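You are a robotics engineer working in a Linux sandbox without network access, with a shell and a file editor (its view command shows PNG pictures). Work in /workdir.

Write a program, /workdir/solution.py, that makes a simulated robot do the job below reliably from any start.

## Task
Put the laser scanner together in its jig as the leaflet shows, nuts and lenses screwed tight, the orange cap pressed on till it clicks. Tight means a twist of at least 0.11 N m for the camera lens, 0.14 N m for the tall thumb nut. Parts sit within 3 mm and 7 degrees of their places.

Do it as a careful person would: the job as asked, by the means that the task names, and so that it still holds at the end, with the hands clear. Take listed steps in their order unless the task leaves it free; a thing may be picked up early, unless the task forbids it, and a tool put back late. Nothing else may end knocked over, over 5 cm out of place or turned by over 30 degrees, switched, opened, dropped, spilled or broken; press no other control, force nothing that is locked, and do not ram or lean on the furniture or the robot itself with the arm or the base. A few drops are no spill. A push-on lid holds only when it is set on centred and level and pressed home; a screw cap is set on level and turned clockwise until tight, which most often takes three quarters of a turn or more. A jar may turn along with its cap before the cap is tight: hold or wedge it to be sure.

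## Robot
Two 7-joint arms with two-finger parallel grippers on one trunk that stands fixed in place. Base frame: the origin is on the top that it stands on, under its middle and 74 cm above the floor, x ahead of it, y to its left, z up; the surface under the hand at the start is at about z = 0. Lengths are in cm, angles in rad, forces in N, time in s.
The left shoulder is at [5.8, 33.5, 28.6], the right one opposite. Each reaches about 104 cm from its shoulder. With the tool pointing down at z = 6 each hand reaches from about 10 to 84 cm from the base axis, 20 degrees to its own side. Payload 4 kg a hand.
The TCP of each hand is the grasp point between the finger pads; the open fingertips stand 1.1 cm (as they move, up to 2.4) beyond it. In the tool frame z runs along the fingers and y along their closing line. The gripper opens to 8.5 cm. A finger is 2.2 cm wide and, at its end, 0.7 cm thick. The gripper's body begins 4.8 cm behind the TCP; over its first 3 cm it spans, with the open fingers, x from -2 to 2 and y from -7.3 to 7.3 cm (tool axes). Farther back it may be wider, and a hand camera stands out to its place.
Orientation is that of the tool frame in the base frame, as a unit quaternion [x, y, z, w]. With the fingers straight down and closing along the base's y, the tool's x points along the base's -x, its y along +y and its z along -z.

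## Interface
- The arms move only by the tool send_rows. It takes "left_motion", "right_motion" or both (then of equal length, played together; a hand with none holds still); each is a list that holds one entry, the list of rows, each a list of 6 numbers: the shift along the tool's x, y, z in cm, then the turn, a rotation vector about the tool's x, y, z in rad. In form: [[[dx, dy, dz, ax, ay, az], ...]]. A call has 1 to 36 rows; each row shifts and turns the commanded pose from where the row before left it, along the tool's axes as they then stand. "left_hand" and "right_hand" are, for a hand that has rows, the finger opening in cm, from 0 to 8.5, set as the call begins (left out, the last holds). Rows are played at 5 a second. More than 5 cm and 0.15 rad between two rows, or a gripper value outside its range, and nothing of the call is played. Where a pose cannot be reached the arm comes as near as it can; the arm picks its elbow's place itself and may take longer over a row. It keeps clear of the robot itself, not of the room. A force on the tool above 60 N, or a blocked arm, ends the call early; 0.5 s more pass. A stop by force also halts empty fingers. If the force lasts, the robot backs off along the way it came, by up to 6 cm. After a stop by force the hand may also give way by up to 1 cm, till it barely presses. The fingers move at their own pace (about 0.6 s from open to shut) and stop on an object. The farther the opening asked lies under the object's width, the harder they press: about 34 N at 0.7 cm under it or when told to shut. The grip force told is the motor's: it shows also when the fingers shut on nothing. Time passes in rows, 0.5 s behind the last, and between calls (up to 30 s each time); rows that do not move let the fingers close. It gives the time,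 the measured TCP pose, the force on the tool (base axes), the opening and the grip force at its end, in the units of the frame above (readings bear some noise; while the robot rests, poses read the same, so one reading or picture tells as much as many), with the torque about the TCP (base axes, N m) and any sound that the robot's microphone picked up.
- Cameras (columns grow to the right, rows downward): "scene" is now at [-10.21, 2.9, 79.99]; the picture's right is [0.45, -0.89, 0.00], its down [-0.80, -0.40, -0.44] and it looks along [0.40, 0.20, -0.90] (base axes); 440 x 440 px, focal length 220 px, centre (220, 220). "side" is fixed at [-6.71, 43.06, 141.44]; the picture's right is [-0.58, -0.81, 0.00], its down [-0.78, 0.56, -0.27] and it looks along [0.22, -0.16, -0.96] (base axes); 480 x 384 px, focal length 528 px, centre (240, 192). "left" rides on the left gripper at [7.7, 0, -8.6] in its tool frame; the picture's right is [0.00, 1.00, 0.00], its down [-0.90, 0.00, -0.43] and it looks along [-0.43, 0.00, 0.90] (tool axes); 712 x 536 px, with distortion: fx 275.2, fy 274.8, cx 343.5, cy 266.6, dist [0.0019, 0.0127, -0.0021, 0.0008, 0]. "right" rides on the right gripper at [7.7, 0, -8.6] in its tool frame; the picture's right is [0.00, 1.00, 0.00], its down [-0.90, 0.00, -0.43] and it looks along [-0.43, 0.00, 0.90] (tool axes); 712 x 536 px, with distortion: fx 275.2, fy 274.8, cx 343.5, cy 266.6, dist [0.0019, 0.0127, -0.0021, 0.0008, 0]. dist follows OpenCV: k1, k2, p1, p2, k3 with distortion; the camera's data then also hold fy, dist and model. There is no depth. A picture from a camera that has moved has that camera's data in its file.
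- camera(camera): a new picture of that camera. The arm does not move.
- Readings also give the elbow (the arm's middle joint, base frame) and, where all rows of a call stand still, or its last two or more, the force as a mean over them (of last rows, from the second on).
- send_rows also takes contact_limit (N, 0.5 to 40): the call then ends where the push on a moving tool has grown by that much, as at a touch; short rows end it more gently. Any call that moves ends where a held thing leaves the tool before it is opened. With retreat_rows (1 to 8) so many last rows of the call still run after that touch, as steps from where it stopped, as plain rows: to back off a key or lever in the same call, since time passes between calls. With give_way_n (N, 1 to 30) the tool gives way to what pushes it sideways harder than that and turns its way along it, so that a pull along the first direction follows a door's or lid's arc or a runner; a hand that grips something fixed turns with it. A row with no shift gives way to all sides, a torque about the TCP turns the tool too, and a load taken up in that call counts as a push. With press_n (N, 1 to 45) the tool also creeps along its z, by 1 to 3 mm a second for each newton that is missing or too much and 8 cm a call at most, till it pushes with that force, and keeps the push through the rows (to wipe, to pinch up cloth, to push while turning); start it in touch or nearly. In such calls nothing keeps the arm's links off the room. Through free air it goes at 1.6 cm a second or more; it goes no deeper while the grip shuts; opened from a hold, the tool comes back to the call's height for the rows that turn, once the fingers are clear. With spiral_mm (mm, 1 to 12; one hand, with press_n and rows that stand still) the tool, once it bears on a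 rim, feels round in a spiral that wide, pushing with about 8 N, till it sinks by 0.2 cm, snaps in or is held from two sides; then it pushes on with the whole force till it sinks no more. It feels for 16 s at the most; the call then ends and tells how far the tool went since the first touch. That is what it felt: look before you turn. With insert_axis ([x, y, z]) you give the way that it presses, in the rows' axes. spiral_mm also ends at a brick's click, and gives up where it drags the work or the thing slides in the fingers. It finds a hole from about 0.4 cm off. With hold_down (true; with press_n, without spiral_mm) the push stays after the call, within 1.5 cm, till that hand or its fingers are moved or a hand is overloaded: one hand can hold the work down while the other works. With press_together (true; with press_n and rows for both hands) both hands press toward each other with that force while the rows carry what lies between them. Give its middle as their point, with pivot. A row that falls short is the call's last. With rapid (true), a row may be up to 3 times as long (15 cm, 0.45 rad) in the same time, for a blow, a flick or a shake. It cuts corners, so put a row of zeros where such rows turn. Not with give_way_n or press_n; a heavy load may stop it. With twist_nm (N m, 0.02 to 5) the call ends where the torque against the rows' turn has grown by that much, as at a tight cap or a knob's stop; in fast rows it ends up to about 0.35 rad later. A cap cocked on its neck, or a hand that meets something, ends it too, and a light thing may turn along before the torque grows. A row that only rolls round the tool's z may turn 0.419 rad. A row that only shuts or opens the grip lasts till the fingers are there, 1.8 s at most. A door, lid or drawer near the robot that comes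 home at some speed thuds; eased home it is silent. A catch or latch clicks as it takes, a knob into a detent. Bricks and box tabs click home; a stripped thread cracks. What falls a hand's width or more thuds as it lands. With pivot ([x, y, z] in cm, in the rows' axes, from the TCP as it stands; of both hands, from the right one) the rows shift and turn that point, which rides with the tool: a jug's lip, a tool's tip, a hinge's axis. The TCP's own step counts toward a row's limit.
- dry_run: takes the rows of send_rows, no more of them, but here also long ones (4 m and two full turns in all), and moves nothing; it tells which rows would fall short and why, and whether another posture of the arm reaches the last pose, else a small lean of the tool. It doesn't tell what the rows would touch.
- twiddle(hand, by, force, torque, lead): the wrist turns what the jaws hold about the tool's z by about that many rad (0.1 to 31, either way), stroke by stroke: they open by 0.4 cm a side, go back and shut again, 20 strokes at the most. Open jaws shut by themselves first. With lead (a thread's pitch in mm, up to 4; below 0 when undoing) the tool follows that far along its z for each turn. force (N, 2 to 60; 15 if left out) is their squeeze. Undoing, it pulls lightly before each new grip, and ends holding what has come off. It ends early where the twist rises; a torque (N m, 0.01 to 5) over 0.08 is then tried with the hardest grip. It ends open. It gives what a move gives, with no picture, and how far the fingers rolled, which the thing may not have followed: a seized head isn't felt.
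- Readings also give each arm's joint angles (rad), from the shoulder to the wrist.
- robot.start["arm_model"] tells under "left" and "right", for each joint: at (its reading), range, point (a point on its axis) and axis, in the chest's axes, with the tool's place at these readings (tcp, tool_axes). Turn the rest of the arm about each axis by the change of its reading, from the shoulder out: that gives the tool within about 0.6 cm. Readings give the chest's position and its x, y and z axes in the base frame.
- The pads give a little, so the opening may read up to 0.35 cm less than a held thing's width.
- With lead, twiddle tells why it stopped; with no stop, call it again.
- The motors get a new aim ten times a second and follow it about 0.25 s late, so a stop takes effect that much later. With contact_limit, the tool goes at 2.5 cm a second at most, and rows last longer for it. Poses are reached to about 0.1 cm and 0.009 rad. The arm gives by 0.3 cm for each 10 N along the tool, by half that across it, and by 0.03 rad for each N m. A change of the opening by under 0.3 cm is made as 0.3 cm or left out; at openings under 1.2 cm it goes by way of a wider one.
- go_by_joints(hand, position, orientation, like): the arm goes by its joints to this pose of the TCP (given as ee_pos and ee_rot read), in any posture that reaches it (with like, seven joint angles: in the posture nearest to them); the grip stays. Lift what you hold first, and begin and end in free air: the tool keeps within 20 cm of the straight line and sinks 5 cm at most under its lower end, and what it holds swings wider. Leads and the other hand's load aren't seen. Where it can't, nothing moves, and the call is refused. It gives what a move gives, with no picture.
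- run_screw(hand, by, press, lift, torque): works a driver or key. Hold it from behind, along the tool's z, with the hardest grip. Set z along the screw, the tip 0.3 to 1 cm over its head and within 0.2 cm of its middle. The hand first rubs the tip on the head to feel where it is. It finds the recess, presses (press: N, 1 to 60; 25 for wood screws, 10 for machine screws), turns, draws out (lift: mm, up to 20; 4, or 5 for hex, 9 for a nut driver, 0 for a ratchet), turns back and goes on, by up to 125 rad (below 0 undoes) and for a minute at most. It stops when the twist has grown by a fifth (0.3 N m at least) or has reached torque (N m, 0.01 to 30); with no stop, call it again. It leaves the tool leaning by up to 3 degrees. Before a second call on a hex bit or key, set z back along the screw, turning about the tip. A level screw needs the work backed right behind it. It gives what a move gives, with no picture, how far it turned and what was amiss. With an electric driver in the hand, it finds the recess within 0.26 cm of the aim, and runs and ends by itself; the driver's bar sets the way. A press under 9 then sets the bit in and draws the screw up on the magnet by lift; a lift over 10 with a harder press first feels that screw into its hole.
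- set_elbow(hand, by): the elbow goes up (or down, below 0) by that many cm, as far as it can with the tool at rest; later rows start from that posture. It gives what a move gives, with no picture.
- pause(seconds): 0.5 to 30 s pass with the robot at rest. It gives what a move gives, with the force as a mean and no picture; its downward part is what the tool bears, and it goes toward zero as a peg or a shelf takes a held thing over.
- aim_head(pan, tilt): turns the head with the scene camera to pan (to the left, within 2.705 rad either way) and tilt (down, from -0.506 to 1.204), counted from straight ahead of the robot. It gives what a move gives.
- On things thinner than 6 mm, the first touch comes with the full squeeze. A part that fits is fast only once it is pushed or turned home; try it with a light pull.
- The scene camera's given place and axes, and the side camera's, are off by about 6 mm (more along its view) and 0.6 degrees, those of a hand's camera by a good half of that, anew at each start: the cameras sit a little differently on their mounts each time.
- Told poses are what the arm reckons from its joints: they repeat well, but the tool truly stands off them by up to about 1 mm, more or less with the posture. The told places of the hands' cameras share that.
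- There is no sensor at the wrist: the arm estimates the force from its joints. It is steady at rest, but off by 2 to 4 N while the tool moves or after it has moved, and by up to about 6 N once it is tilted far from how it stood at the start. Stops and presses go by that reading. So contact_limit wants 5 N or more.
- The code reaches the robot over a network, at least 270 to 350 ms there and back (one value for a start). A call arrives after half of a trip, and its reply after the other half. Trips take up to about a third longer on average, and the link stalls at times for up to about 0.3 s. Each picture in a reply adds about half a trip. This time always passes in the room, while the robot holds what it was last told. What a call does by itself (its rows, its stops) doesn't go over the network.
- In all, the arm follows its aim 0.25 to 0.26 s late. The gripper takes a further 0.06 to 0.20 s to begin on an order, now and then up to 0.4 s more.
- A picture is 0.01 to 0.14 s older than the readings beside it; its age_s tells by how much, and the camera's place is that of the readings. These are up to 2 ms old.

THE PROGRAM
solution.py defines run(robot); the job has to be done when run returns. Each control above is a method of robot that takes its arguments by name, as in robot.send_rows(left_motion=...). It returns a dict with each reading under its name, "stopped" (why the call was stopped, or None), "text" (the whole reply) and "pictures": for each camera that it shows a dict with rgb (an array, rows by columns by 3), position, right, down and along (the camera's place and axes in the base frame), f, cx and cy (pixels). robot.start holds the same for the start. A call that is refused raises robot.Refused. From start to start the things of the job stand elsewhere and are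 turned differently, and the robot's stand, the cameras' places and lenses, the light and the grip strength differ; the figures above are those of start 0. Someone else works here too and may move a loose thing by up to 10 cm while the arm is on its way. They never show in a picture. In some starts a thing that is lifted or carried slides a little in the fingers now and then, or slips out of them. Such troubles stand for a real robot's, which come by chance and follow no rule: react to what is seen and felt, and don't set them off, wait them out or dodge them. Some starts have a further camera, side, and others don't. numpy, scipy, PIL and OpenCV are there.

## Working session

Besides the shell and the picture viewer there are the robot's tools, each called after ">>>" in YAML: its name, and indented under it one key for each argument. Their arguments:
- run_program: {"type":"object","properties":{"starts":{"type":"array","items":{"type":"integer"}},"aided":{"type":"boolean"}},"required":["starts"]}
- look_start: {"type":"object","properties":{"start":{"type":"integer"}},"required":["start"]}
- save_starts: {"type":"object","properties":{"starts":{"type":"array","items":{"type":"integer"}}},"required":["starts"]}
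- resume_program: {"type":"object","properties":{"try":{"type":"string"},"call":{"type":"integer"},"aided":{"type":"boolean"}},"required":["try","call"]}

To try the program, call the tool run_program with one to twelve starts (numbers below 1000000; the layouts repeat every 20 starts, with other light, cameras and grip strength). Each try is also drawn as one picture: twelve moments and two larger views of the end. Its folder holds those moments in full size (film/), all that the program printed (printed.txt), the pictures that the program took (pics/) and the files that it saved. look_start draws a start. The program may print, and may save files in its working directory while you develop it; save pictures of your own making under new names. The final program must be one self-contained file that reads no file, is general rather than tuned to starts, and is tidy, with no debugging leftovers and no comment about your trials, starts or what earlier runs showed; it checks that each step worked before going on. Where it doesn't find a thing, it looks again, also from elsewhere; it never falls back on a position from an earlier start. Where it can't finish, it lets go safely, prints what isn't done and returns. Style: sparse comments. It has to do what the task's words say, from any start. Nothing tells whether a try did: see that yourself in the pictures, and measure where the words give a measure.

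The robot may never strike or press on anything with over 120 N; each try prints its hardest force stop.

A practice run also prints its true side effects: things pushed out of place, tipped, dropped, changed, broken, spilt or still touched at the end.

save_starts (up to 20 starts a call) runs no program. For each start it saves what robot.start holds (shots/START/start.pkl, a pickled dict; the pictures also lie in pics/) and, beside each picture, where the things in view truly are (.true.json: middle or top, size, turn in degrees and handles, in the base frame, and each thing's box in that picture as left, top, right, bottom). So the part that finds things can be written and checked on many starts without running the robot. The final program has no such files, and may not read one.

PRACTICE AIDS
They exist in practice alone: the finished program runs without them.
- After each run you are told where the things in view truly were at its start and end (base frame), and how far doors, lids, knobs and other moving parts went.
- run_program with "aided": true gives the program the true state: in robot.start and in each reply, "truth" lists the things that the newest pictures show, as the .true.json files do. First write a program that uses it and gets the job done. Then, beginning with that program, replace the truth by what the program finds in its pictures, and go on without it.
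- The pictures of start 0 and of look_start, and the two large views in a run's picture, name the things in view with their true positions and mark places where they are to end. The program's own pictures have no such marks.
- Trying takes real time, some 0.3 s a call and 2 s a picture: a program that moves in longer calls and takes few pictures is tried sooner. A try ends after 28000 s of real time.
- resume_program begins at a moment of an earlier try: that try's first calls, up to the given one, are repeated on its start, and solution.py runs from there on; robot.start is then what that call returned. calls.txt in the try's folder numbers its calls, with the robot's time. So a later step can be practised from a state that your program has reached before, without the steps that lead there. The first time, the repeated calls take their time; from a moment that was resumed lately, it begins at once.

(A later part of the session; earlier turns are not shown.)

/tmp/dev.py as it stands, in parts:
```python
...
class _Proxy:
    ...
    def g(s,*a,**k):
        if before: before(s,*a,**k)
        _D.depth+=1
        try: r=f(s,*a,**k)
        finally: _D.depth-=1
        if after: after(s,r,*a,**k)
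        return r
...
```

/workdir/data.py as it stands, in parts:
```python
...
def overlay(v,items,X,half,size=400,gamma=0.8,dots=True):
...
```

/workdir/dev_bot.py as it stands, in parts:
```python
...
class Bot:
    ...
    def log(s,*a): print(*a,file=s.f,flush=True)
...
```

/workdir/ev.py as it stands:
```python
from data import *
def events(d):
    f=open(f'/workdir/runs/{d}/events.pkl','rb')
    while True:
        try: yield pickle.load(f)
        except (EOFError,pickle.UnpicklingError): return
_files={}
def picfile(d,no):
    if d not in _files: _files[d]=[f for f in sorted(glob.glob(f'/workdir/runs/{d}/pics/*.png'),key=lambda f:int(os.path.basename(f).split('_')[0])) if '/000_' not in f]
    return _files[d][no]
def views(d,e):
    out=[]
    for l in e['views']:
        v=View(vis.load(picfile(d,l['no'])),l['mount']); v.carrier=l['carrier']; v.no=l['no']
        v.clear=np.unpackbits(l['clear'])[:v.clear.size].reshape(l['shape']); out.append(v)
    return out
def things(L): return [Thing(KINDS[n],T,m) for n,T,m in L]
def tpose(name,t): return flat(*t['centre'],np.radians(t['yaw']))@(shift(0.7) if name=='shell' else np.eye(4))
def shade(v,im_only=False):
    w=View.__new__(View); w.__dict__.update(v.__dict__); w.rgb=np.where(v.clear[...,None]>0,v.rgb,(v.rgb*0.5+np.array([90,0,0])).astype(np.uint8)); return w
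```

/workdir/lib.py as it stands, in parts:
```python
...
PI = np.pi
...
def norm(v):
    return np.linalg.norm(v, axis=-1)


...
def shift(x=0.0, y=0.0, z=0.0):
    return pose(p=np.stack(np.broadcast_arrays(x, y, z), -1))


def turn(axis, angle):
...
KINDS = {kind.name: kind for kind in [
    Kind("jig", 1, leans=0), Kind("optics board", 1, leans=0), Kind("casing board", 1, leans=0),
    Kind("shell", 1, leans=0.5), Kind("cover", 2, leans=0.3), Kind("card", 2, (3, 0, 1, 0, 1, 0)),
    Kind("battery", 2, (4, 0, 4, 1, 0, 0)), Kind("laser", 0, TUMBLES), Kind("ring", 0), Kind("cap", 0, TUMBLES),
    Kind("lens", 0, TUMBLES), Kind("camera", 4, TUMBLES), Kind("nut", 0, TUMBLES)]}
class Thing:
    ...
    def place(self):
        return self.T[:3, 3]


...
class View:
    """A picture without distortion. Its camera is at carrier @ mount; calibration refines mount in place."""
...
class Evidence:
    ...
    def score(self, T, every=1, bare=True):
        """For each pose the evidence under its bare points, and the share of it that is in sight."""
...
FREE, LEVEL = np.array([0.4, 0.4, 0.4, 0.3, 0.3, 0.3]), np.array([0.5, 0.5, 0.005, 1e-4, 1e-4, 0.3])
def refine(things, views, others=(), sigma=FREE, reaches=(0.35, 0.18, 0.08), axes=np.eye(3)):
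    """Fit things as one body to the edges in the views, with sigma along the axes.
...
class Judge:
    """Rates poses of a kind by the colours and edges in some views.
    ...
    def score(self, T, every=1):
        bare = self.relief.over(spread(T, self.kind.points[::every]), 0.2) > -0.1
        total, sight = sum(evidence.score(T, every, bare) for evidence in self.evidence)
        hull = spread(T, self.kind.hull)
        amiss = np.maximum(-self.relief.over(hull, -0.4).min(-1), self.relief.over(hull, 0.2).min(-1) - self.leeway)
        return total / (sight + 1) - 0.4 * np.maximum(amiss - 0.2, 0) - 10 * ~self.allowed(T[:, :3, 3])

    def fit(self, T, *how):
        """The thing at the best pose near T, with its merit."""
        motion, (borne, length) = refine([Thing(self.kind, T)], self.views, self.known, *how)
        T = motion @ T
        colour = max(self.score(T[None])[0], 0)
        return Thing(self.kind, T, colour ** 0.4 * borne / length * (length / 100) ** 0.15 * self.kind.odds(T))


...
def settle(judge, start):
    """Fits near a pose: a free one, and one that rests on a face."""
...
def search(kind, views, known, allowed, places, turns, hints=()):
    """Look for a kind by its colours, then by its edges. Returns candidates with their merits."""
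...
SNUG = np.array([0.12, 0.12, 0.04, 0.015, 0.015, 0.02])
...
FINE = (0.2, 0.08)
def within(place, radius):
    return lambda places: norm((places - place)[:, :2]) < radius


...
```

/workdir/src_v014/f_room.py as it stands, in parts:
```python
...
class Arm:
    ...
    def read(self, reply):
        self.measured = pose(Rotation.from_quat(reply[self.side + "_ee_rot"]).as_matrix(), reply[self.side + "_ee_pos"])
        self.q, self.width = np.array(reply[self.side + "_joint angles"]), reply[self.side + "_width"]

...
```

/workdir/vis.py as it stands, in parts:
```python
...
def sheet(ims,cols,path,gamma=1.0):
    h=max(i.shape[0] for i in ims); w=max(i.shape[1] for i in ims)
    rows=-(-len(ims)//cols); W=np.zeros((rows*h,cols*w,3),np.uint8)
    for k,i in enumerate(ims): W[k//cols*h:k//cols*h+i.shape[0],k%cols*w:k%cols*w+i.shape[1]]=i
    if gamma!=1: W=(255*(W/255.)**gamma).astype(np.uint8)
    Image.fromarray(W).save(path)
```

```bash
cd /workdir && cat > t47.py <<'E'
from ev import *
d='017_start115'
e=next(events(d)); V=views(d,e)
ims=[cv2.resize(shade(v).rgb,(474,357)) for v in V]
vis.sheet(ims,3,'v/f115.png')
print(e['truth']['jig'])
k=KINDS['jig']; Tt=tpose('jig',e['truth']['jig'][0])
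j=Judge(k,V,[])
print('true score',j.score(Tt[None]),'found',j.score(e['result'][0][1][None]))
for T in (Tt,e['result'][0][1]):
    t=settle(j,T); print([(x.merit,x.place) for x in t], refine([Thing(k,t[0].T)],V,[],LEVEL)[1])
for _ in range(6):
    c=search(k,V,[],lambda p:(p[:,0]>2)&(p[:,0]<72)&(p[:,1]>-48)&(p[:,1]<81),4,1)
    print([(round(x.merit,2),x.place[:2].round(0).tolist()) for x in sorted(c,key=lambda x:-x.merit)[:5]])
E
python t47.py
```

```text
[{'name': 'assembly jig', 'centre': [35.6, 19.1, 1.2], 'size': [25.0, 11.0, 2.4], 'yaw': 31.0, 'tilt': 0, 'foot_top_z': [0.0, 2.4]}]
true score [0.46] found [0.3]
[(np.float64(0.3603281375782124), array([35.94, 18.99,  1.2 ]))] [ 694.82 2455.46]
[(np.float64(0.3954421315936322), array([58.31, 12.63,  1.2 ]))] [ 89.17 167.28]
[(np.float64(0.43), [36.0, 19.0]), (np.float64(0.42), [36.0, 19.0]), (np.float64(0.1), [65.0, 18.0]), (np.float64(0.1), [65.0, 18.0]), (np.float64(0.08), [62.0, 26.0])]
[(np.float64(0.53), [58.0, 10.0]), (np.float64(0.52), [58.0, 10.0]), (np.float64(0.43), [36.0, 19.0]), (np.float64(0.42), [36.0, 19.0]), (np.float64(0.18), [58.0, 27.0])]
[(np.float64(0.43), [36.0, 19.0]), (np.float64(0.42), [36.0, 19.0]), (np.float64(0.06), [59.0, 13.0]), (np.float64(0.06), [59.0, 13.0]), (np.float64(0.0), [36.0, 18.0])]
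[(np.float64(0.43), [36.0, 19.0]), (np.float64(0.42), [36.0, 19.0]), (np.float64(0.38), [58.0, 16.0]), (np.float64(0.18), [59.0, 16.0]), (np.float64(0.12), [65.0, 16.0])]
[(np.float64(0.43), [36.0, 19.0]), (np.float64(0.42), [36.0, 19.0]), (np.float64(0.12), [65.0, 21.0]), (np.float64(0.11), [65.0, 21.0]), (np.float64(0.08), [64.0, 13.0])]
[(np.float64(0.43), [36.0, 19.0]), (np.float64(0.42), [36.0, 19.0]), (np.float64(0.12), [65.0, 21.0]), (np.float64(0.12), [65.0, 21.0]), (np.float64(0.12), [58.0, 27.0])]
```

View /workdir/v/f115.png

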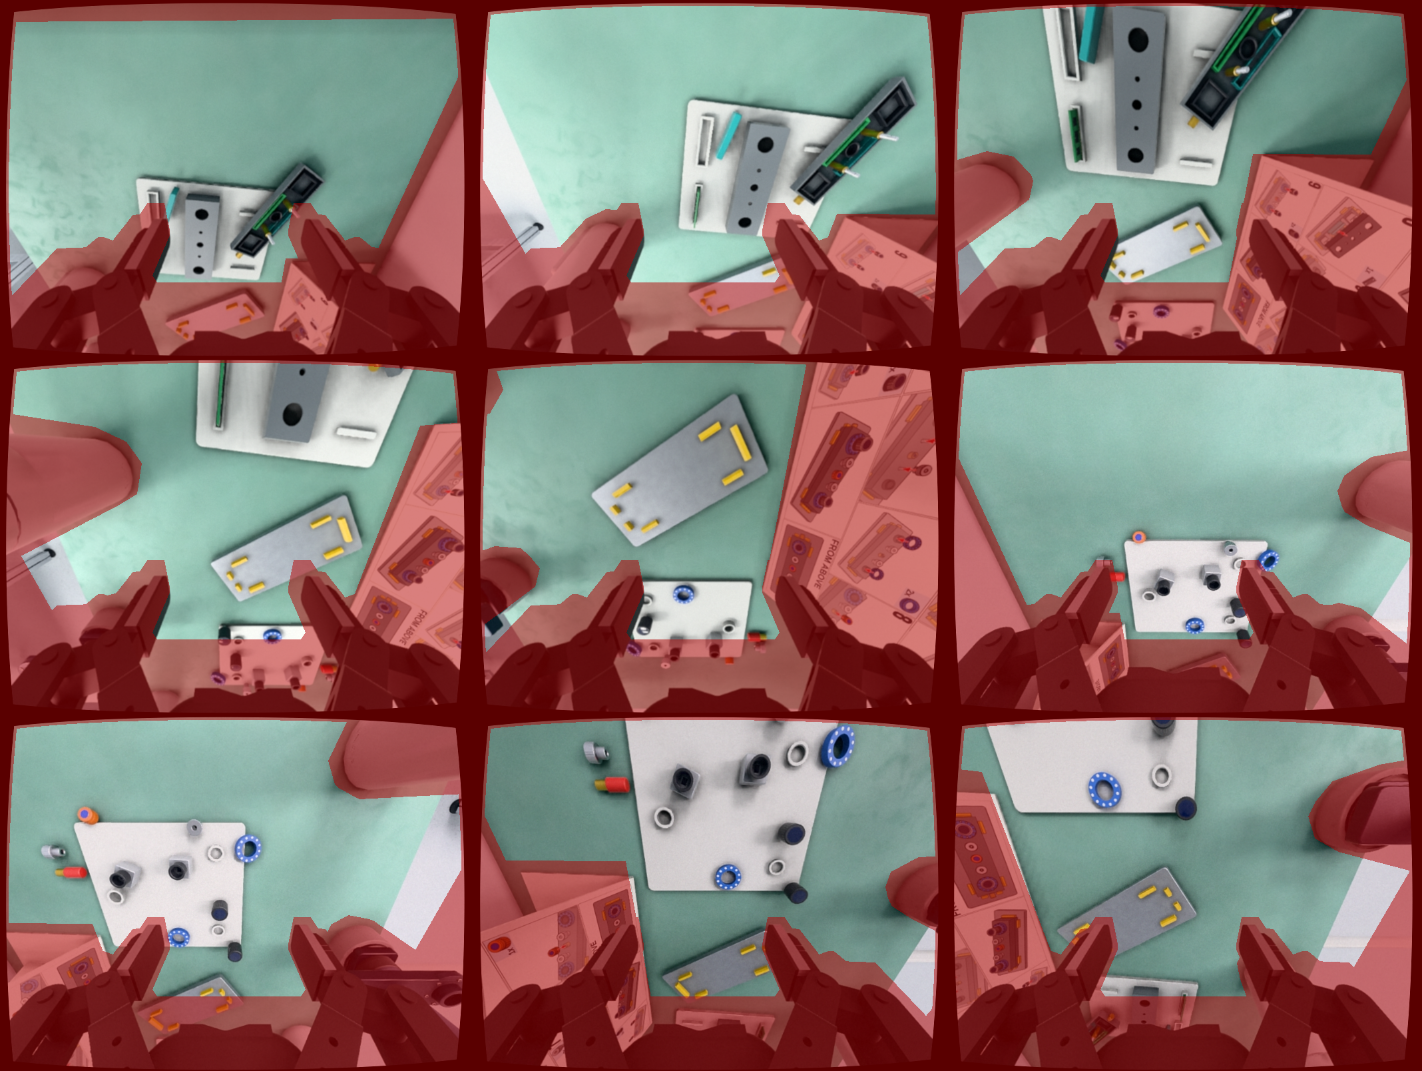

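```bash
cd /workdir && cat lg.sh sb.sh; for s in 100 106 101 113 116; do echo "--- $s"; grep -n "CHAOS\|SETBACK\|END\|=== attempt" runs/017_start$s/log.txt | tail -14 | cut -c1-170; done
```

```text
#!/bin/bash
# lg.sh run start from to : compact log
awk -v a=$3 -v b=$4 '{n=substr($1,2)+0; if(n>=a&&n<=b) print}' runs/$1_start$2/log.txt | sed -e 's/stopped in row \([0-9]*\) ([a-z]* hand): the force on the tool changed.*/touch r\1/' -e 's/ c[0-9]*\]/]/' -e 's/send_rows //' -e "s/'//g" -e 's/  */ /g' -e 's/\[ /[/g' | cut -c1-${5:-210}
#!/bin/bash
# sb.sh run start : setbacks only
grep -E 'SETBACK|CHAOS|REFUSED|WRONG|survey$|clearing|SLID|Traceback|Error' runs/$1_start$2/log.txt | sed -e 's/ c[0-9]*\]/]/' -e "s/'//g" -e 's/  */ /g' -e 's/\[ /[/g' -e 's/!!! SETBACK [A-Za-z]* //' -e 's/@ .assemble, advance,*/@/' | cut -c1-${3:-130}
--- 100
332:[425 t934 c123] === attempt nut 7
348:[449 t993 c126] === attempt nut 7
366:[475 t1060 c128] === attempt nut 7
379:[492 t1091 c130]     CHAOS drop nut hover [36.11 22.01 10.65]
382:[494 t1094 c130] !!! SETBACK Slip the nut slipped out @ ['assemble', 'advance', 'carry', 'insert', '<lambda>', '_drop']
383:[494 t1094 c130] === attempt nut 7
448:[562 t1284 c137] !!! SETBACK Setback the nut won't go in @ ['assemble', 'advance', 'carry', 'insert']
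457:[569 t1299 c137] === attempt nut 7
520:[630 t1476 c143] !!! SETBACK Setback the nut won't go in @ ['assemble', 'advance', 'carry', 'insert']
527:[635 t1488 c143] === attempt nut 7
590:[696 t1658 c148] !!! SETBACK Setback the nut won't go in @ ['assemble', 'advance', 'carry', 'insert']
598:[702 t1672 c148] === attempt nut 7
661:[763 t1844 c153] !!! SETBACK Setback the nut won't go in @ ['assemble', 'advance', 'carry', 'insert']
669:[773 t1869 c154] END placed 7 rss 344
--- 106
323:[407 t920 c139]     CHAOS drop nut hover [37.43  1.33 10.65]
326:[409 t923 c139] !!! SETBACK Slip the nut slipped out @ ['assemble', 'advance', 'carry', 'insert', '<lambda>', '_drop']
327:[409 t923 c139] === attempt nut 7
346:[443 t1006 c144] === attempt nut 7
409:[504 t1182 c149] !!! SETBACK Setback the nut won't go in @ ['assemble', 'advance', 'carry', 'insert']
416:[509 t1192 c149] === attempt nut 7
479:[570 t1362 c155] !!! SETBACK Setback the nut won't go in @ ['assemble', 'advance', 'carry', 'insert']
487:[576 t1374 c155] === attempt nut 7
501:[591 t1412 c157] !!! SETBACK Slip the nut slipped out @ ['assemble', 'advance', 'carry', 'insert', 'hover', 'travel', 'fly', 'move', 'rows', 'call']
502:[591 t1412 c157] === attempt nut 7
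522:[627 t1498 c164] === attempt nut 7
540:[651 t1552 c167] === attempt nut 7
603:[714 t1732 c173] !!! SETBACK Setback the nut won't go in @ ['assemble', 'advance', 'carry', 'insert']
611:[722 t1755 c173] END placed 7 rss 344
--- 101
73:[93 t252 c78] !!! SETBACK Slip the card slipped out @ ['assemble', 'advance', 'carry', 'insert', 'hover', 'travel', 'fly', '_swing', '_drop']
74:[93 t252 c78] === attempt card 1
89:[117 t310 c83] !!! SETBACK Setback the fingers missed the card @ ['assemble', 'advance', 'carry', 'pick']
90:[117 t310 c83] === attempt card 1
108:[140 t365 c86] === attempt card 1
128:[173 t434 c88] === attempt card 1
155:[205 t494 c92] === attempt battery 2
172:[232 t564 c95] === attempt battery 2
185:[250 t604 c96]     CHAOS drop battery hover [25.15 22.65  7.  ]
188:[252 t607 c96] !!! SETBACK Slip the battery slipped out @ ['assemble', 'advance', 'carry', 'insert', '<lambda>', '_drop']
189:[252 t607 c96] === attempt battery 2
272:[365 t995 c186] !!! SETBACK Setback no battery is to be found @ ['assemble', 'advance', 'carry', 'locate']
273:[365 t995 c186] === attempt battery 2
290:[387 t1094 c204] END placed 2 rss 366
--- 113
339:[438 t1028 c128] === attempt cover 6
368:[474 t1125 c133] === attempt nut 7
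385:[497 t1188 c136] === attempt nut 7
401:[522 t1246 c140] === attempt nut 7
413:[537 t1278 c142]   CHAOS drop nut lift [36.05 14.09  2.94]
416:[539 t1281 c142] !!! SETBACK Slip the nut slipped out @ ['assemble', 'advance', 'carry', '_arm_chaos', '_drop']
417:[539 t1281 c142] === attempt nut 7
450:[578 t1537 c147] === attempt nut 8
463:[594 t1569 c150]       CHAOS drop nut way [29.42  0.08 10.06]
466:[596 t1573 c150] !!! SETBACK Slip the nut slipped out @ ['assemble', 'advance', 'carry', 'insert', 'hover', 'travel', 'fly', '_swing', '_drop']
467:[596 t1573 c150] === attempt nut 8
516:[710 t1906 c208] !!! SETBACK Setback no nut is to be found @ ['assemble', 'advance', 'carry', 'locate']
517:[710 t1906 c208] === attempt nut 8
527:[734 t1986 c219] END placed 8 rss 344
--- 116
362:[440 t1143 c146] === attempt nut 8
396:[478 t1411 c154] === attempt ring 9
424:[511 t1472 c158] === attempt ring 10
450:[541 t1538 c163] === attempt cap 11
466:[560 t1580 c166] === attempt cap 11
482:[585 t1638 c168] === attempt cap 11
496:[604 t1676 c170]       CHAOS drop cap way [29.24 10.9  11.06]
499:[606 t1680 c170] !!! SETBACK Slip the cap slipped out @ ['assemble', 'advance', 'carry', 'insert', 'hover', 'travel', 'fly', '_swing', '_drop']
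500:[606 t1680 c170] === attempt cap 11
530:[644 t1760 c177] === attempt lens 12
543:[660 t1789 c180]       CHAOS drop lens way [38.73 -7.99  7.19]
546:[662 t1792 c180] !!! SETBACK Slip the lens slipped out @ ['assemble', 'advance', 'carry', 'insert', 'hover', 'travel', 'fly', '_swing', '_drop']
547:[662 t1792 c180] === attempt lens 12
586:[710 t2189 c186] END placed 12 rss 363
```

```bash
cd /workdir && ./lg.sh 017 116 662 712 330 | tail -28; echo; ./lg.sh 017 100 492 520 160 | head -24; echo;  ./lg.sh 017 113 594 640 160 | head -20
```

```text
[681 t1838] . right {contact_limit: 20} p [38.81 -7.94 9.35] F [-0.4 -0.1 -0.1] w 4.2 g 0.0 
[682 t1841] . right {contact_limit: 8} p [38.89 -7.89 5.33] F [-1.9 1.6 0.1] w 4.2 g 0.1 
[683 t1842] . right {right_hand: 0.0} p [38.89 -7.88 5.31] F [-1.8 1.3 0. ] w 2.71 g 37.8 
[684 t1844] insert
[687 t1849] . right {contact_limit: 20} p [37.52 7.92 11.99] F [-0.6 0.2 0.4] w 2.71 g 38.1 
[688 t1849] held moved [-0.07 -0.01 0.08] [0. 3. -0.] lens [37.41 7.88 9.01] tilt 3 | true tilt 0 err [-0.19 -0.02 -0.19]
[688 t1849] align dz -0.02 moved [0.02 0.05] jig [31.69 12.38 1.19] tilt 0 | true tilt 0 err [-0.21 0.08 -0.01] dyaw 0.1
[689 t1852] . right {contact_limit: 10} p [37.69 7.99 11.01] F [-0.2 1.2 -0.1] w 2.71 g 37.4 
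[690 t1855] . right {contact_limit: 5} p [37.75 8.1 10.24] F [-0.5 -0.1 1.1] w 2.71 g 38.2 STOP touch r8
[690 t1855] lower stopped -0.11 above
[691 t1857] . right {press_n: 8} p [37.75 8.13 10.22] F [-2. -1.8 7.5] w 2.71 g 38.2 
[691 t1857] screw
[692 t1866] . twiddle right {by: 3, force: 15, torque: 0.24, lead: 1.25} p [37.62 7.97 9.78] F [-0.6 -0.1 -0.8] w 4.08 g 0.1 fingers rolled: 3.002 | strokes: 2
[693 t1867] . right {contact_limit: 10} p [37.59 7.98 10.26] F [-0.4 -0.2 -0.4] w 4.08 g 0.0 
[694 t1935] . twiddle right {by: 13, force: 15, torque: 0.24, lead: 1.25} p [37.58 8.04 10.19] F [-0.9 -0.6 0.1] w 4.08 g 0.0 fingers rolled: 13.003 | strokes: 6
[695 t1936] . right {contact_limit: 10} p [37.58 8.02 10.2 ] F [-1.4 -1.1 -0.8] w 4.08 g 0.1 
[696 t1954] . twiddle right {by: 13, force: 15, torque: 0.24, lead: 1.25} p [37.51 7.92 10.21] F [-2. 0.2 -2. ] w 4.04 g 0.1 STOP the twist at the wrist rose to the torque asked for fingers rolled: 2.374 | strokes: 3 | stopped: the twist at the wrist rose to the torque asked for
[697 t1955] . right {contact_limit: 10} p [37.56 8.07 10.21] F [-2. 0.4 -1.4] w 4.04 g 0.0 
[698 t1967] . twiddle right {by: 13, force: 15, torque: 0.24, lead: 1.25} p [37.55 8.07 10.19] F [0.4 -0.1 -1.3] w 4.15 g 0.1 STOP the twist at the wrist rose to the torque asked for fingers rolled: 0.052 | strokes: 2 | stopped: the twist at the wrist rose to the torque asked for
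[699 t2028] . twiddle right {by: -13, force: 15, torque: 1.0, lead: -1.25} p [37.53 7.95 10.47] F [-1.1 -0.4 -1.9] w 4.15 g 0.0 fingers rolled: -13.003 | strokes: 5
[700 t2108] . twiddle right {by: -13, force: 15, torque: 1.0, lead: -1.25} p [37.69 8.03 10.74] F [-0.7 -0.2 -2.2] w 4.12 g 0.1 fingers rolled: -11.188 | strokes: 7
[701 t2168] . twiddle right {by: -13, force: 15, torque: 1.0, lead: -1.25} p [37.65 7.98 11.39] F [-0.4 0.5 0.1] w 0.0 g 20.9 STOP the grip shut on nothing fingers rolled: -7.191 | strokes: 4 | stopped: the grip shut on nothing
[702 t2170] . twiddle right {by: -13, force: 15, torque: 1.0, lead: -1.25} p [37.66 7.98 11.38] F [-0.1 0.8 -0.5] w 0.0 g 20.6 STOP the jaws are shut, and hold nothing fingers rolled: 0.0 | strokes: 0 | stopped: the jaws are shut, and hold nothing
[703 t2173] . twiddle right {by: -13, force: 15, torque: 1.0, lead: -1.25} p [37.66 7.98 11.38] F [-0.1 0.7 -0.4] w 0.0 g 21.4 STOP the jaws are shut, and hold nothing fingers rolled: 0.0 | strokes: 0 | stopped: the jaws are shut, and hold nothing
[704 t2175] . twiddle right {by: -13, force: 15, torque: 1.0, lead: -1.25} p [37.66 7.98 11.38] F [-0.2 0.8 -0.5] w 0.0 g 20.9 STOP the jaws are shut, and hold nothing fingers rolled: 0.0 | strokes: 0 | stopped: the jaws are shut, and hold nothing
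[705 t2177] . right {right_hand: 3.5999999999999996} p [37.66 7.98 11.37] F [-1.4 0.8 -0.8] w 3.6 g 0.2 
[710 t2189] . right {contact_limit: 20} p [14.05 -67.96 21.93] F [-1.1 -0.7 -0.8] w 3.6 g 0.1 
[710 t2189] END placed 12 rss 363

[492 t1091] CHAOS drop nut hover [36.11 22.01 10.65]
[493 t1092] . left {left_hand: 3.2} p [36.09 21.94 13.38] F [1.3 0.3 1.1] w 3.17 g 0.0 
[494 t1094] . pause right {seconds: 1} p [13.96 -68. 21.97] F [1.2 -0.7 -0.8] w 3.65 g 0.1 
[494 t1094] !!! SETBACK Slip the nut slipped out @ [assemble, advance, carry, insert, <lambda>, _drop]
[494 t1094] === attempt nut 7
[495 t1096] . left {left_hand: 8.5} p [36.08 21.94 13.37] F [1.4 0.3 1.1] w 8.51 g 0.2 
[501 t1108] . left {contact_limit: 20} p [34.46 17.93 9.4 ] F [1.2 0. 1.3] w 8.51 g 0.2 
[502 t1108] find [nut] pics [113, 114, 115]
[502 t1108] plan left w2.2 play 1.4 cost 2.2 lean 0 hold [0. -0. 2.75] seat
[508 t1124] find [nut, lens] pics [116, 117, 118]
[508 t1124] 0.41 nut [41.61 -1.16 1.92] tilt 0 | true tilt 0 err [0.01 0.04 -0.08]
[508 t1124] plan left w2.2 play 1.4 cost 2.2 lean 0 hold [0. -0. 2.75] seat
[508 t1124] pick
[509 t1128] . left {left_hand: 3.6} p [45.58 0.4 10.34] F [1. -0.6 -0.9] w 3.65 g 0.0 
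[511 t1130] fit pick 0.50 pics [119] moved [0.01 0.04 -0. ] 0.1deg nut [41.62 -1.12 1.92] tilt 0 | true tilt 0 err [0.02 0.08 -0.08]
[512 t1132] . left {contact_limit: 20} p [41.68 -1.29 8.74] F [2.7 0.8 0.4] w 3.65 g 0.2 
[513 t1135] . left {contact_limit: 8} p [41.65 -1.28 4.67] F [1.7 0.8 -0.1] w 3.65 g 0.0 
[514 t1136] . left {left_hand: 0.0} p [41.66 -1.29 4.71] F [1.5 0. -0.2] w 2.18 g 38.8 
[515 t1138] insert
[518 t1144] . left {contact_limit: 20} p [36.14 21.88 11.86] F [0.9 0.4 5. ] w 2.18 g 38.4 
[519 t1144] held moved [-0.01 0. 0.02] [-0. -1. -0.] nut [36.11 21.98 9.11] tilt 1 | true tilt 0 err [0.01 0.08 0.01]
[519 t1144] align dz -0.01 moved [0.02 -0. ] jig [33.21 23.15 1.21] tilt 0 | true tilt 0 err [0.01 0.05 0.01] dyaw 0.2
[520 t1146] . left {contact_limit: 10} p [36.12 21.88 11.81] F [1.9 0.6 0.2] w 2.18 g 38.2 STOP touch r2

[594 t1569] CHAOS drop nut way [29.42 0.08 10.06]
[595 t1571] . right {right_hand: 3.2} p [29.37 0.11 12.79] F [-1.8 -1.4 1.9] w 3.24 g 0.0 
[596 t1573] . pause right {seconds: 1} p [29.36 0.11 12.79] F [-1.8 -1.3 2. ] w 3.24 g 0.0 
[596 t1573] !!! SETBACK Slip the nut slipped out @ [assemble, advance, carry, insert, hover, travel, fly, _swing, _drop]
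[596 t1573] === attempt nut 8
[597 t1575] . right {right_hand: 8.5} p [29.36 0.11 12.79] F [-1.8 -1.3 2. ] w 8.52 g 0.1 
[603 t1586] find [nut] pics [139, 140, 141]
[603 t1586] survey
[617 t1623] . left {left_hand: 8.5} p [13.95 55.91 21.88] F [0.9 0.2 -2.3] w 8.48 g 0.0 
[625 t1647] find [ring, ring, cap] pics 9
[625 t1647] 0.99 ring [22.63 -20.71 1.2 ] tilt 0 | true tilt 0 err [0.03 0.09 -0.1 ]
[625 t1647] 0.88 ring [38.63 -26.7 1.2 ] tilt 0 | true tilt 0 err [0.03 0.1 -0.1 ]
[625 t1647] 0.77 cap [35.65 -12.39 1.44] tilt 0 | true tilt 0 err [0.05 0.11 -0.06]
[625 t1647] find [nut, lens, lens] pics 9
[625 t1647] 0.70 lens [23.4 -26.94 2.4 ] tilt 0 | true tilt 0 err [0.1 0.06 -0.1 ]
[625 t1647] 0.65 lens [29.76 -16.34 2.39] tilt 0 | true tilt 0 err [0.06 0.06 -0.11]
[625 t1647] find [nut] pics 9
[625 t1647] survey
```

```bash
cd /workdir && for f in runs/01[457]_start*/log.txt; do n=$(grep -c "  pick$" $f); echo "$(echo $f | cut -d/ -f2) picks $n: $(grep "SETBACK Slip" $f | grep -v _drop | sed -e "s/.*the \([a-z]*\) slipped out @ .*'carry', \(.*\)/\1 \2/" -e "s/'//g" -e 's/, rows, call\]//; s/, call\]//; s/, travel, fly//' | tr '\n' ';') slid $(grep -c SLID $f)"; done | cut -c1-260
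```

```text
014_start0 picks 10:  slid 0
014_start1 picks 10: [146 t345 c51] !!! SETBACK Slip the battery slipped out @ [assemble, attempt, insert, swing; slid 0
014_start11 picks 17:  slid 0
014_start17 picks 10:  slid 0
014_start18 picks 15:  slid 0
014_start3 picks 6:  slid 0
014_start4 picks 18:  slid 0
014_start5 picks 3: [93 t265 c50] !!! SETBACK Slip the shell slipped out @ [assemble, attempt, pick, move; slid 0
014_start7 picks 10:  slid 0
014_start9 picks 7:  slid 0
015_start10 picks 24:  slid 0
015_start12 picks 16:  slid 0
015_start13 picks 7: shell insert, hover, swing;card insert, hover, swing; slid 0
015_start14 picks 24: shell insert, hover, swing;shell insert, hover, swing;cover insert, hover, swing; slid 0
015_start15 picks 10:  slid 0
015_start16 picks 19: shell insert, hover, move;battery set_down, swing;battery set_down, move;battery insert, hover, swing;camera insert, hover, move;[656 t1622 c119] !!! SETBACK Slip the camera slipped out @ [assemble, advance, put_aside, set_down, swing;cam
015_start19 picks 15:  slid 0
015_start2 picks 17:  slid 1
015_start6 picks 10:  slid 0
015_start8 picks 22: card insert, hover, move;cover insert, hover, swing; slid 0
017_start100 picks 20:  slid 1
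017_start101 picks 8:  slid 0
017_start102 picks 24:  slid 0
017_start103 picks 31: card pick, move;card insert, hover, _swing, swing;battery insert, hover, _swing, swing; slid 0
017_start104 picks 28: [397 t1245 c125] !!! SETBACK Slip the nut slipped out @ [assemble, advance, put_aside, set_down, _swing, swing;cap insert, hover, _swing, swing; slid 0
017_start106 picks 20: nut insert, hover, move; slid 0
017_start108 picks 25:  slid 0
017_start113 picks 20:  slid 0
017_start115 picks 1:  slid 0
017_start116 picks 23:  slid 0
```

```bash
cd /workdir && cat > t48.py <<'E'
from ev import *
ims=[]
for d,n,name in (('017_start100',502,'nut'),('017_start106',None,'nut'),('017_start101',None,'battery'),('017_start113',603,'nut')):
    lo={'017_start106':409,'017_start101':252}.get(d,n and n-1)
    e=next(e for e in events(d) if e['what']=='find' and e['n']>lo); V=views(d,e); known=things(e['known'])
    jig=known[0].place
    t=min(e['now'][name],key=lambda t:norm(np.array(t['centre'])-jig)); print(d,e['n'],t)
    T=tpose(name,t)
    for v in V: ims.append(overlay(v,[],T[:3,3],5,320))
    k=KINDS[name]
    for loose in (True,False):
        j=Judge(k,V,known,loose=loose)
        starts=[T] if t['tilt']<20 else [shift(*T[:3,3])@turn('z',a)@turn('x',np.radians(t['tilt'])) for a in np.arange(12)*PI/6]
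        f=max((j.fit(S) for S in starts),key=lambda f:f.merit)
        print('  loose',loose,'merit %.2f'%f.merit,'colour %.2f'%j.score(f.T[None])[0],f.place,refine([f],V,known,SNUG,FINE)[1])
vis.sheet(ims,6,'v/g.png')
E
python t48.py
```

```text
017_start100 502 {'name': 'tall thumb nut', 'centre': [36.1, 21.9, 6.8], 'size': [2.2, 2.2, 2.3], 'yaw': -23.0, 'tilt': 0, 'foot_top_z': [5.7, 8.0]}
  loose True merit 0.00 colour -0.04 [36.14 22.03  6.75] [202.83 343.5 ]
  loose False merit 0.55 colour 0.54 [36.14 22.03  6.75] [202.83 343.5 ]
017_start106 416 {'name': 'tall thumb nut', 'centre': [37.3, 1.3, 6.8], 'size': [2.2, 2.2, 2.3], 'yaw': 87.0, 'tilt': 0, 'foot_top_z': [5.7, 8.0]}
  loose True merit 0.00 colour -0.02 [37.42  1.41  6.7 ] [234.43 337.39]
  loose False merit 0.57 colour 0.39 [37.42  1.41  6.7 ] [234.43 337.39]
017_start101 259 {'name': 'flat battery', 'centre': [25.1, 22.6, 3.2], 'size': [7.0, 1.0, 2.5], 'yaw': -174.0, 'tilt': 0, 'foot_top_z': [1.9, 4.4]}
  loose True merit 0.00 colour -0.10 [24.95 22.43  3.21] [145.11 257.42]
  loose False merit 0.46 colour 0.43 [24.95 22.43  3.21] [145.11 257.42]
017_start113 603 {'name': 'tall thumb nut', 'centre': [23.4, 2.4, 6.2], 'size': [2.2, 2.2, 2.3], 'yaw': -61.0, 'tilt': 0, 'foot_top_z': [5.1, 7.4]}
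  loose True merit 0.00 colour -1.12 [23.43  2.51  6.16] [67.83 96.84]
  loose False merit 0.54 colour 0.50 [23.43  2.51  6.16] [67.83 96.84]
```

View /workdir/v/g.png

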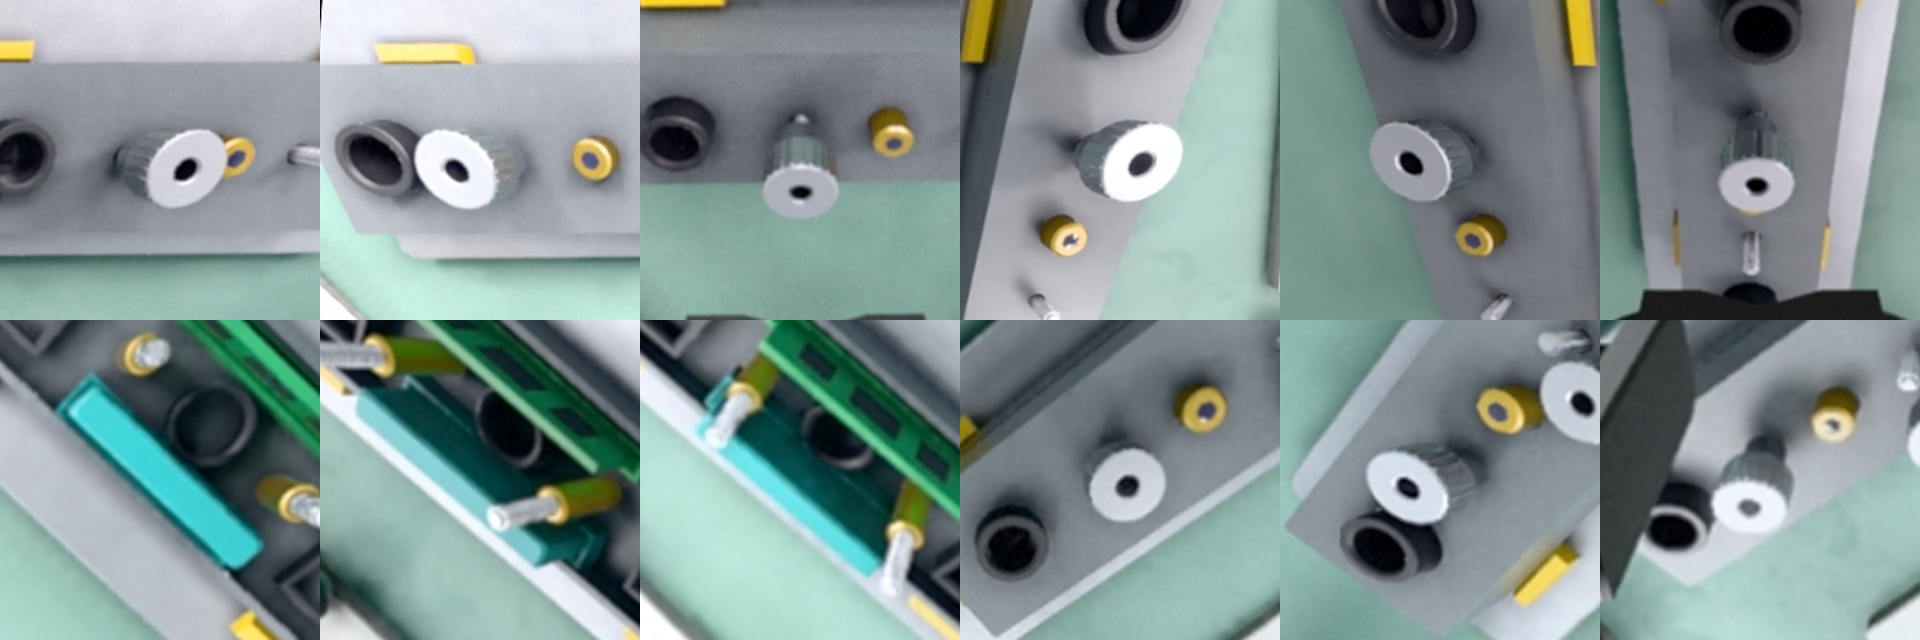

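```bash
cd /workdir && cat > t49.py <<'E'
from ev import *
import re
for f in sorted(glob.glob('runs/01[457]_start*/log.txt')):
    L=open(f).read().split('\n'); d=f.split('/')[1]
    jig=next((l for l in L if '] jig jig' in l),'')
    J=np.array(re.findall(r'\[([^\]]*)\]',jig)[1].split(),float) if jig else None
    for i,l in enumerate(L):
        if 'SETBACK Slip' in l and '_drop' not in l:
            name=re.search(r'the (\w+) slipped',l)[1]
            p=next(x for x in L[i-1::-1] if ' . ' in x); P=np.array(re.search(r' p \[([^\]]*)\]',p)[1].split(),float)
            g=next(x for x in L[i-1::-1] if "_hand': 0.0" in x); G=np.array(re.search(r' p \[([^\]]*)\]',g)[1].split(),float)
            t=lambda x:int(re.search(r' t(\d+)',x)[1])
            nx=next((x for x in L[i:] if re.search(r'\d\.\d\d '+name+r' \[',x)),'')
            print(d,name,'dt',t(l)-t(g),'from pick %.0f'%norm((P-G)[:2]),'to jig %.0f'%norm((P-J)[:2]),'z %.0f'%P[2],re.sub(r'\s+',' ',nx)[15:90], re.sub(r'\s+',' ',p.split('STOP')[-1])[:70])
E
python t49.py
```

```text
014_start1 battery dt 5 from pick 12 to jig 47 z 9 0.72 battery [31.16 70.07 0.53] tilt 86 | true tilt 90 err [-0.14 -0.13 0.0  stopped (left hand): the held thing left the tool; the commanded pose
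014_start5 shell dt 2 from pick 0 to jig 52 z 4 0.95 shell [25.54 73.46 2.52] tilt 0 | true tilt 0 err [-0.16 -0.03 0.02] d  stopped in row 4 (left hand): the held thing left the tool; the comma
015_start13 shell dt 7 from pick 32 to jig 0 z 8 .65 shell [26.97 2.46 4.86] tilt 10 | true tilt 10 err [-0.13 0.01 -0.04] d  stopped (left hand): the held thing left the tool; the commanded pose
015_start13 card dt 6 from pick 19 to jig 13 z 11 0.81 card [29.03 11.53 0.15] tilt 90 | true tilt 90 err [-0.17 0.03 -0.05]   stopped (left hand): the held thing left the tool; the commanded pose
015_start14 shell dt 4 from pick 6 to jig 21 z 7 .95 shell [43.54 32.96 4.08] tilt 0 | true tilt 0 err [-0.09 0.06 -0.02] dy  stopped (left hand): the held thing left the tool; the commanded pose
015_start14 shell dt 4 from pick 9 to jig 17 z 7 .88 shell [42.11 28.7 4.02] tilt 4 | true tilt 4 err [-0.12 0.05 0.02] dyaw  stopped (left hand): the held thing left the tool; the commanded pose
015_start14 cover dt 5 from pick 15 to jig 22 z 10 0.95 cover [36.32 34.04 2.25] tilt 8 | true tilt 8 err [-0.08 0.04 -0.05] d  stopped (left hand): the held thing left the tool; the commanded pose
015_start16 shell dt 104 from pick 0 to jig 0 z 9 0.71 shell [32.03 12.39 4.37] tilt 2 | true tilt 2 err [ 0.09 0.07 -0.03] d  stopped in row 1 (left hand): the held thing left the tool; the comma
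015_start16 battery dt 5 from pick 6 to jig 40 z 8 0.68 battery [16.52 48.49 0.44] tilt 87 | true tilt 90 err [ 0.02 0.09 -0.0  stopped (left hand): the held thing left the tool; the commanded pose
015_start16 battery dt 15 from pick 6 to jig 53 z 13 0.57 battery [33.62 64.98 0.36] tilt 97 | true tilt 90 err [-0.08 0.18 -0.1  stopped in row 4 (left hand): the held thing left the tool; the comma
015_start16 battery dt 4 from pick 0 to jig 52 z 7  0.61 battery [39.82 66.71 0.31] tilt 91 | true tilt 90 err [ 0.02 0.11 -0.  stopped (left hand): the held thing left the tool; the commanded pose
015_start16 camera dt 3 from pick 0 to jig 51 z 13 ] 0.44 camera [36.24 52.12 1.76] tilt 115 | true tilt 117 err [-0.06 0.12 -  stopped in row 3 (left hand): the held thing left the tool; the comma
015_start16 camera dt 10 from pick 8 to jig 57 z 9 ] 0.45 camera [52.95 72.28 1.5 ] tilt 90 | true tilt 90 err [-0.15 0.18 -0.  stopped (left hand): the held thing left the tool; the commanded pose
015_start16 camera dt 7 from pick 6 to jig 60 z 6   stopped (left hand): the held thing left the tool; the commanded pose
015_start8 card dt 3 from pick 0 to jig 27 z 7 .51 card [24.49 52.26 1.95] tilt 18 | true tilt 19 err [ 0.09 0.06 -0.05] d  stopped in row 1 (left hand): the held thing left the tool; the comma
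015_start8 cover dt 5 from pick 18 to jig 15 z 11 0.67 cover [37.27 44.05 3.13] tilt 7 | true tilt 7 err [ 0.07 0.05 -0.07] d  stopped (left hand): the held thing left the tool; the commanded pose
017_start103 card dt 1 from pick 0 to jig 57 z 3 0.64 card [39.14 62.87 0.16] tilt 90 | true tilt 90 err [ 0.04 0.07 -0.04]   stopped in row 4 (left hand): the held thing left the tool; the comma
017_start103 card dt 15 from pick 38 to jig 23 z 15 0.65 card [49.07 19.23 0.15] tilt 90 | true tilt 90 err [-0.13 0.13 -0.05]   stopped (left hand): the held thing left the tool; the commanded pose
017_start103 battery dt 4 from pick 0 to jig 40 z 8  0.66 battery [24.65 46.89 1.25] tilt 84 | true tilt 121 err [ 0.05 0.09 -0  stopped (left hand): the held thing left the tool; the commanded pose
017_start104 nut dt 418 from pick 49 to jig 32 z 9 ] 0.41 nut [38.77 52.25 1.79] tilt 90 | true tilt 90 err [-0.13 0.15 -0.11]  stopped (left hand): the held thing left the tool; the commanded pose
017_start104 cap dt 5 from pick 8 to jig 30 z 15 ] 0.41 cap [46.66 6.83 1.05] tilt 90 | true tilt 90 err [-0.04 0.13 0.05]  stopped (right hand): the held thing left the tool; the commanded pos
017_start106 nut dt 3 from pick 0 to jig 12 z 10 ] 0.50 nut [41.89 8.79 1.15] tilt 180 | true tilt 180 err [ 0.19 0.09 -0.05  stopped in row 2 (left hand): the held thing left the tool; the comma
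```

```bash
cd /workdir && cat par.sh; cat > t50.py <<'E'
from ev import *
import sys,time
def judge(k,V,known,allowed,c):
    old=View.explained
    View.explained=lambda s,t:old(s,t)*c
    try: return Judge(k,V,known,allowed)
    finally: View.explained=old
def srch(k,V,known,allowed,c,hints,places=6):
    old=View.explained
    View.explained=lambda s,t:old(s,t)*c
    try: return search(k,V,known,allowed,places,4,hints)
    finally: View.explained=old
if __name__=='__main__':
  for d,lo,name in (('017_start100',501,'nut'),('017_start106',409,'nut'),('017_start101',252,'battery'),('017_start113',602,'nut')):
    e=next(e for e in events(d) if e['what']=='find' and e['n']>lo); V=views(d,e); known=things(e['known'])
    jig=known[0].place
    ts=[t for t in e['now'][name] if all(norm(np.array(t['centre'])-p.place)>1 for p in known)]
    print(d,ts)
    for c in (1,0.6,0.3,0):
        t0=time.time()
        r=sorted(srch(KINDS[name],V,known,within(jig,14),c,[]),key=lambda t:-t.merit)
        P=np.array(ts[0]['centre'])
        print('  c',c,'true %.2f'%max([t.merit for t in r if norm(t.place-P)<0.4],default=-1),'false',[(round(t.merit,2),t.place.round(1).tolist()) for t in r if norm(t.place-P)>1.5][:2],'%.1fs'%(time.time()-t0))
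E
python t50.py
```

```text
export OPENBLAS_NUM_THREADS=1; (python $1 "range(0,10)" $2 > o1.txt 2>&1 & python $1 "range(10,20)" $2 > o2.txt 2>&1; wait); cat o1.txt o2.txt
017_start100 [{'name': 'tall thumb nut', 'centre': [36.1, 21.9, 6.8], 'size': [2.2, 2.2, 2.3], 'yaw': -23.0, 'tilt': 0, 'foot_top_z': [5.7, 8.0]}]
  c 1 true -1.00 false [] 0.6s
  c 0.6 true 0.08 false [(np.float64(0.03), [43.9, 19.4, 2.9]), (np.float64(0.0), [36.9, 23.1, 6.1])] 3.5s
  c 0.3 true 0.48 false [(np.float64(0.17), [44.8, 21.0, 2.4]), (np.float64(0.17), [35.8, 17.6, 2.2])] 5.9s
  c 0 true -1.00 false [(np.float64(0.22), [31.2, 28.6, 2.5]), (np.float64(0.2), [31.0, 28.7, 2.4])] 5.6s
017_start106 [{'name': 'tall thumb nut', 'centre': [37.3, 1.3, 6.8], 'size': [2.2, 2.2, 2.3], 'yaw': 87.0, 'tilt': 0, 'foot_top_z': [5.7, 8.0]}]
  c 1 true -1.00 false [(np.float64(0.05), [28.8, 4.5, 6.3]), (np.float64(0.05), [28.8, 4.5, 6.3])] 1.8s
  c 0.6 true -1.00 false [(np.float64(0.15), [44.1, -4.3, 2.4]), (np.float64(0.08), [44.3, -4.3, 2.7])] 4.0s
  c 0.3 true -1.00 false [(np.float64(0.13), [37.6, 2.7, 6.0]), (np.float64(0.13), [37.7, 2.7, 6.2])] 6.1s
  c 0 true -1.00 false [(np.float64(0.17), [45.6, 2.3, 2.2]), (np.float64(0.16), [37.6, 2.6, 5.9])] 5.1s
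017_start101 [{'name': 'flat battery', 'centre': [25.1, 22.6, 3.2], 'size': [7.0, 1.0, 2.5], 'yaw': -174.0, 'tilt': 0, 'foot_top_z': [1.9, 4.4]}]
  c 1 true -1.00 false [] 0.5s
  c 0.6 true 0.52 false [(np.float64(0.13), [23.6, 22.7, 3.6])] 0.9s
  c 0.3 true 0.58 false [] 0.9s
  c 0 true 0.24 false [(np.float64(0.18), [26.4, 23.7, 4.1]), (np.float64(0.16), [22.5, 22.6, 2.3])] 1.1s
017_start113 [{'name': 'tall thumb nut', 'centre': [29.3, 0.0, 6.2], 'size': [2.2, 2.2, 2.3], 'yaw': 136.0, 'tilt': 0, 'foot_top_z': [5.1, 7.4]}]
  c 1 true -1.00 false [] 0.5s
  c 0.6 true 0.32 false [(np.float64(0.05), [23.5, 3.1, 8.4]), (np.float64(0.03), [23.5, 3.1, 8.5])] 2.5s
  c 0.3 true 0.48 false [(np.float64(0.15), [16.5, -0.9, 2.4]), (np.float64(0.14), [36.8, -2.7, 1.9])] 4.4s
  c 0 true -1.00 false [(np.float64(0.19), [36.9, -2.7, 2.1]), (np.float64(0.17), [37.3, 5.7, 2.4])] 4.0s
```

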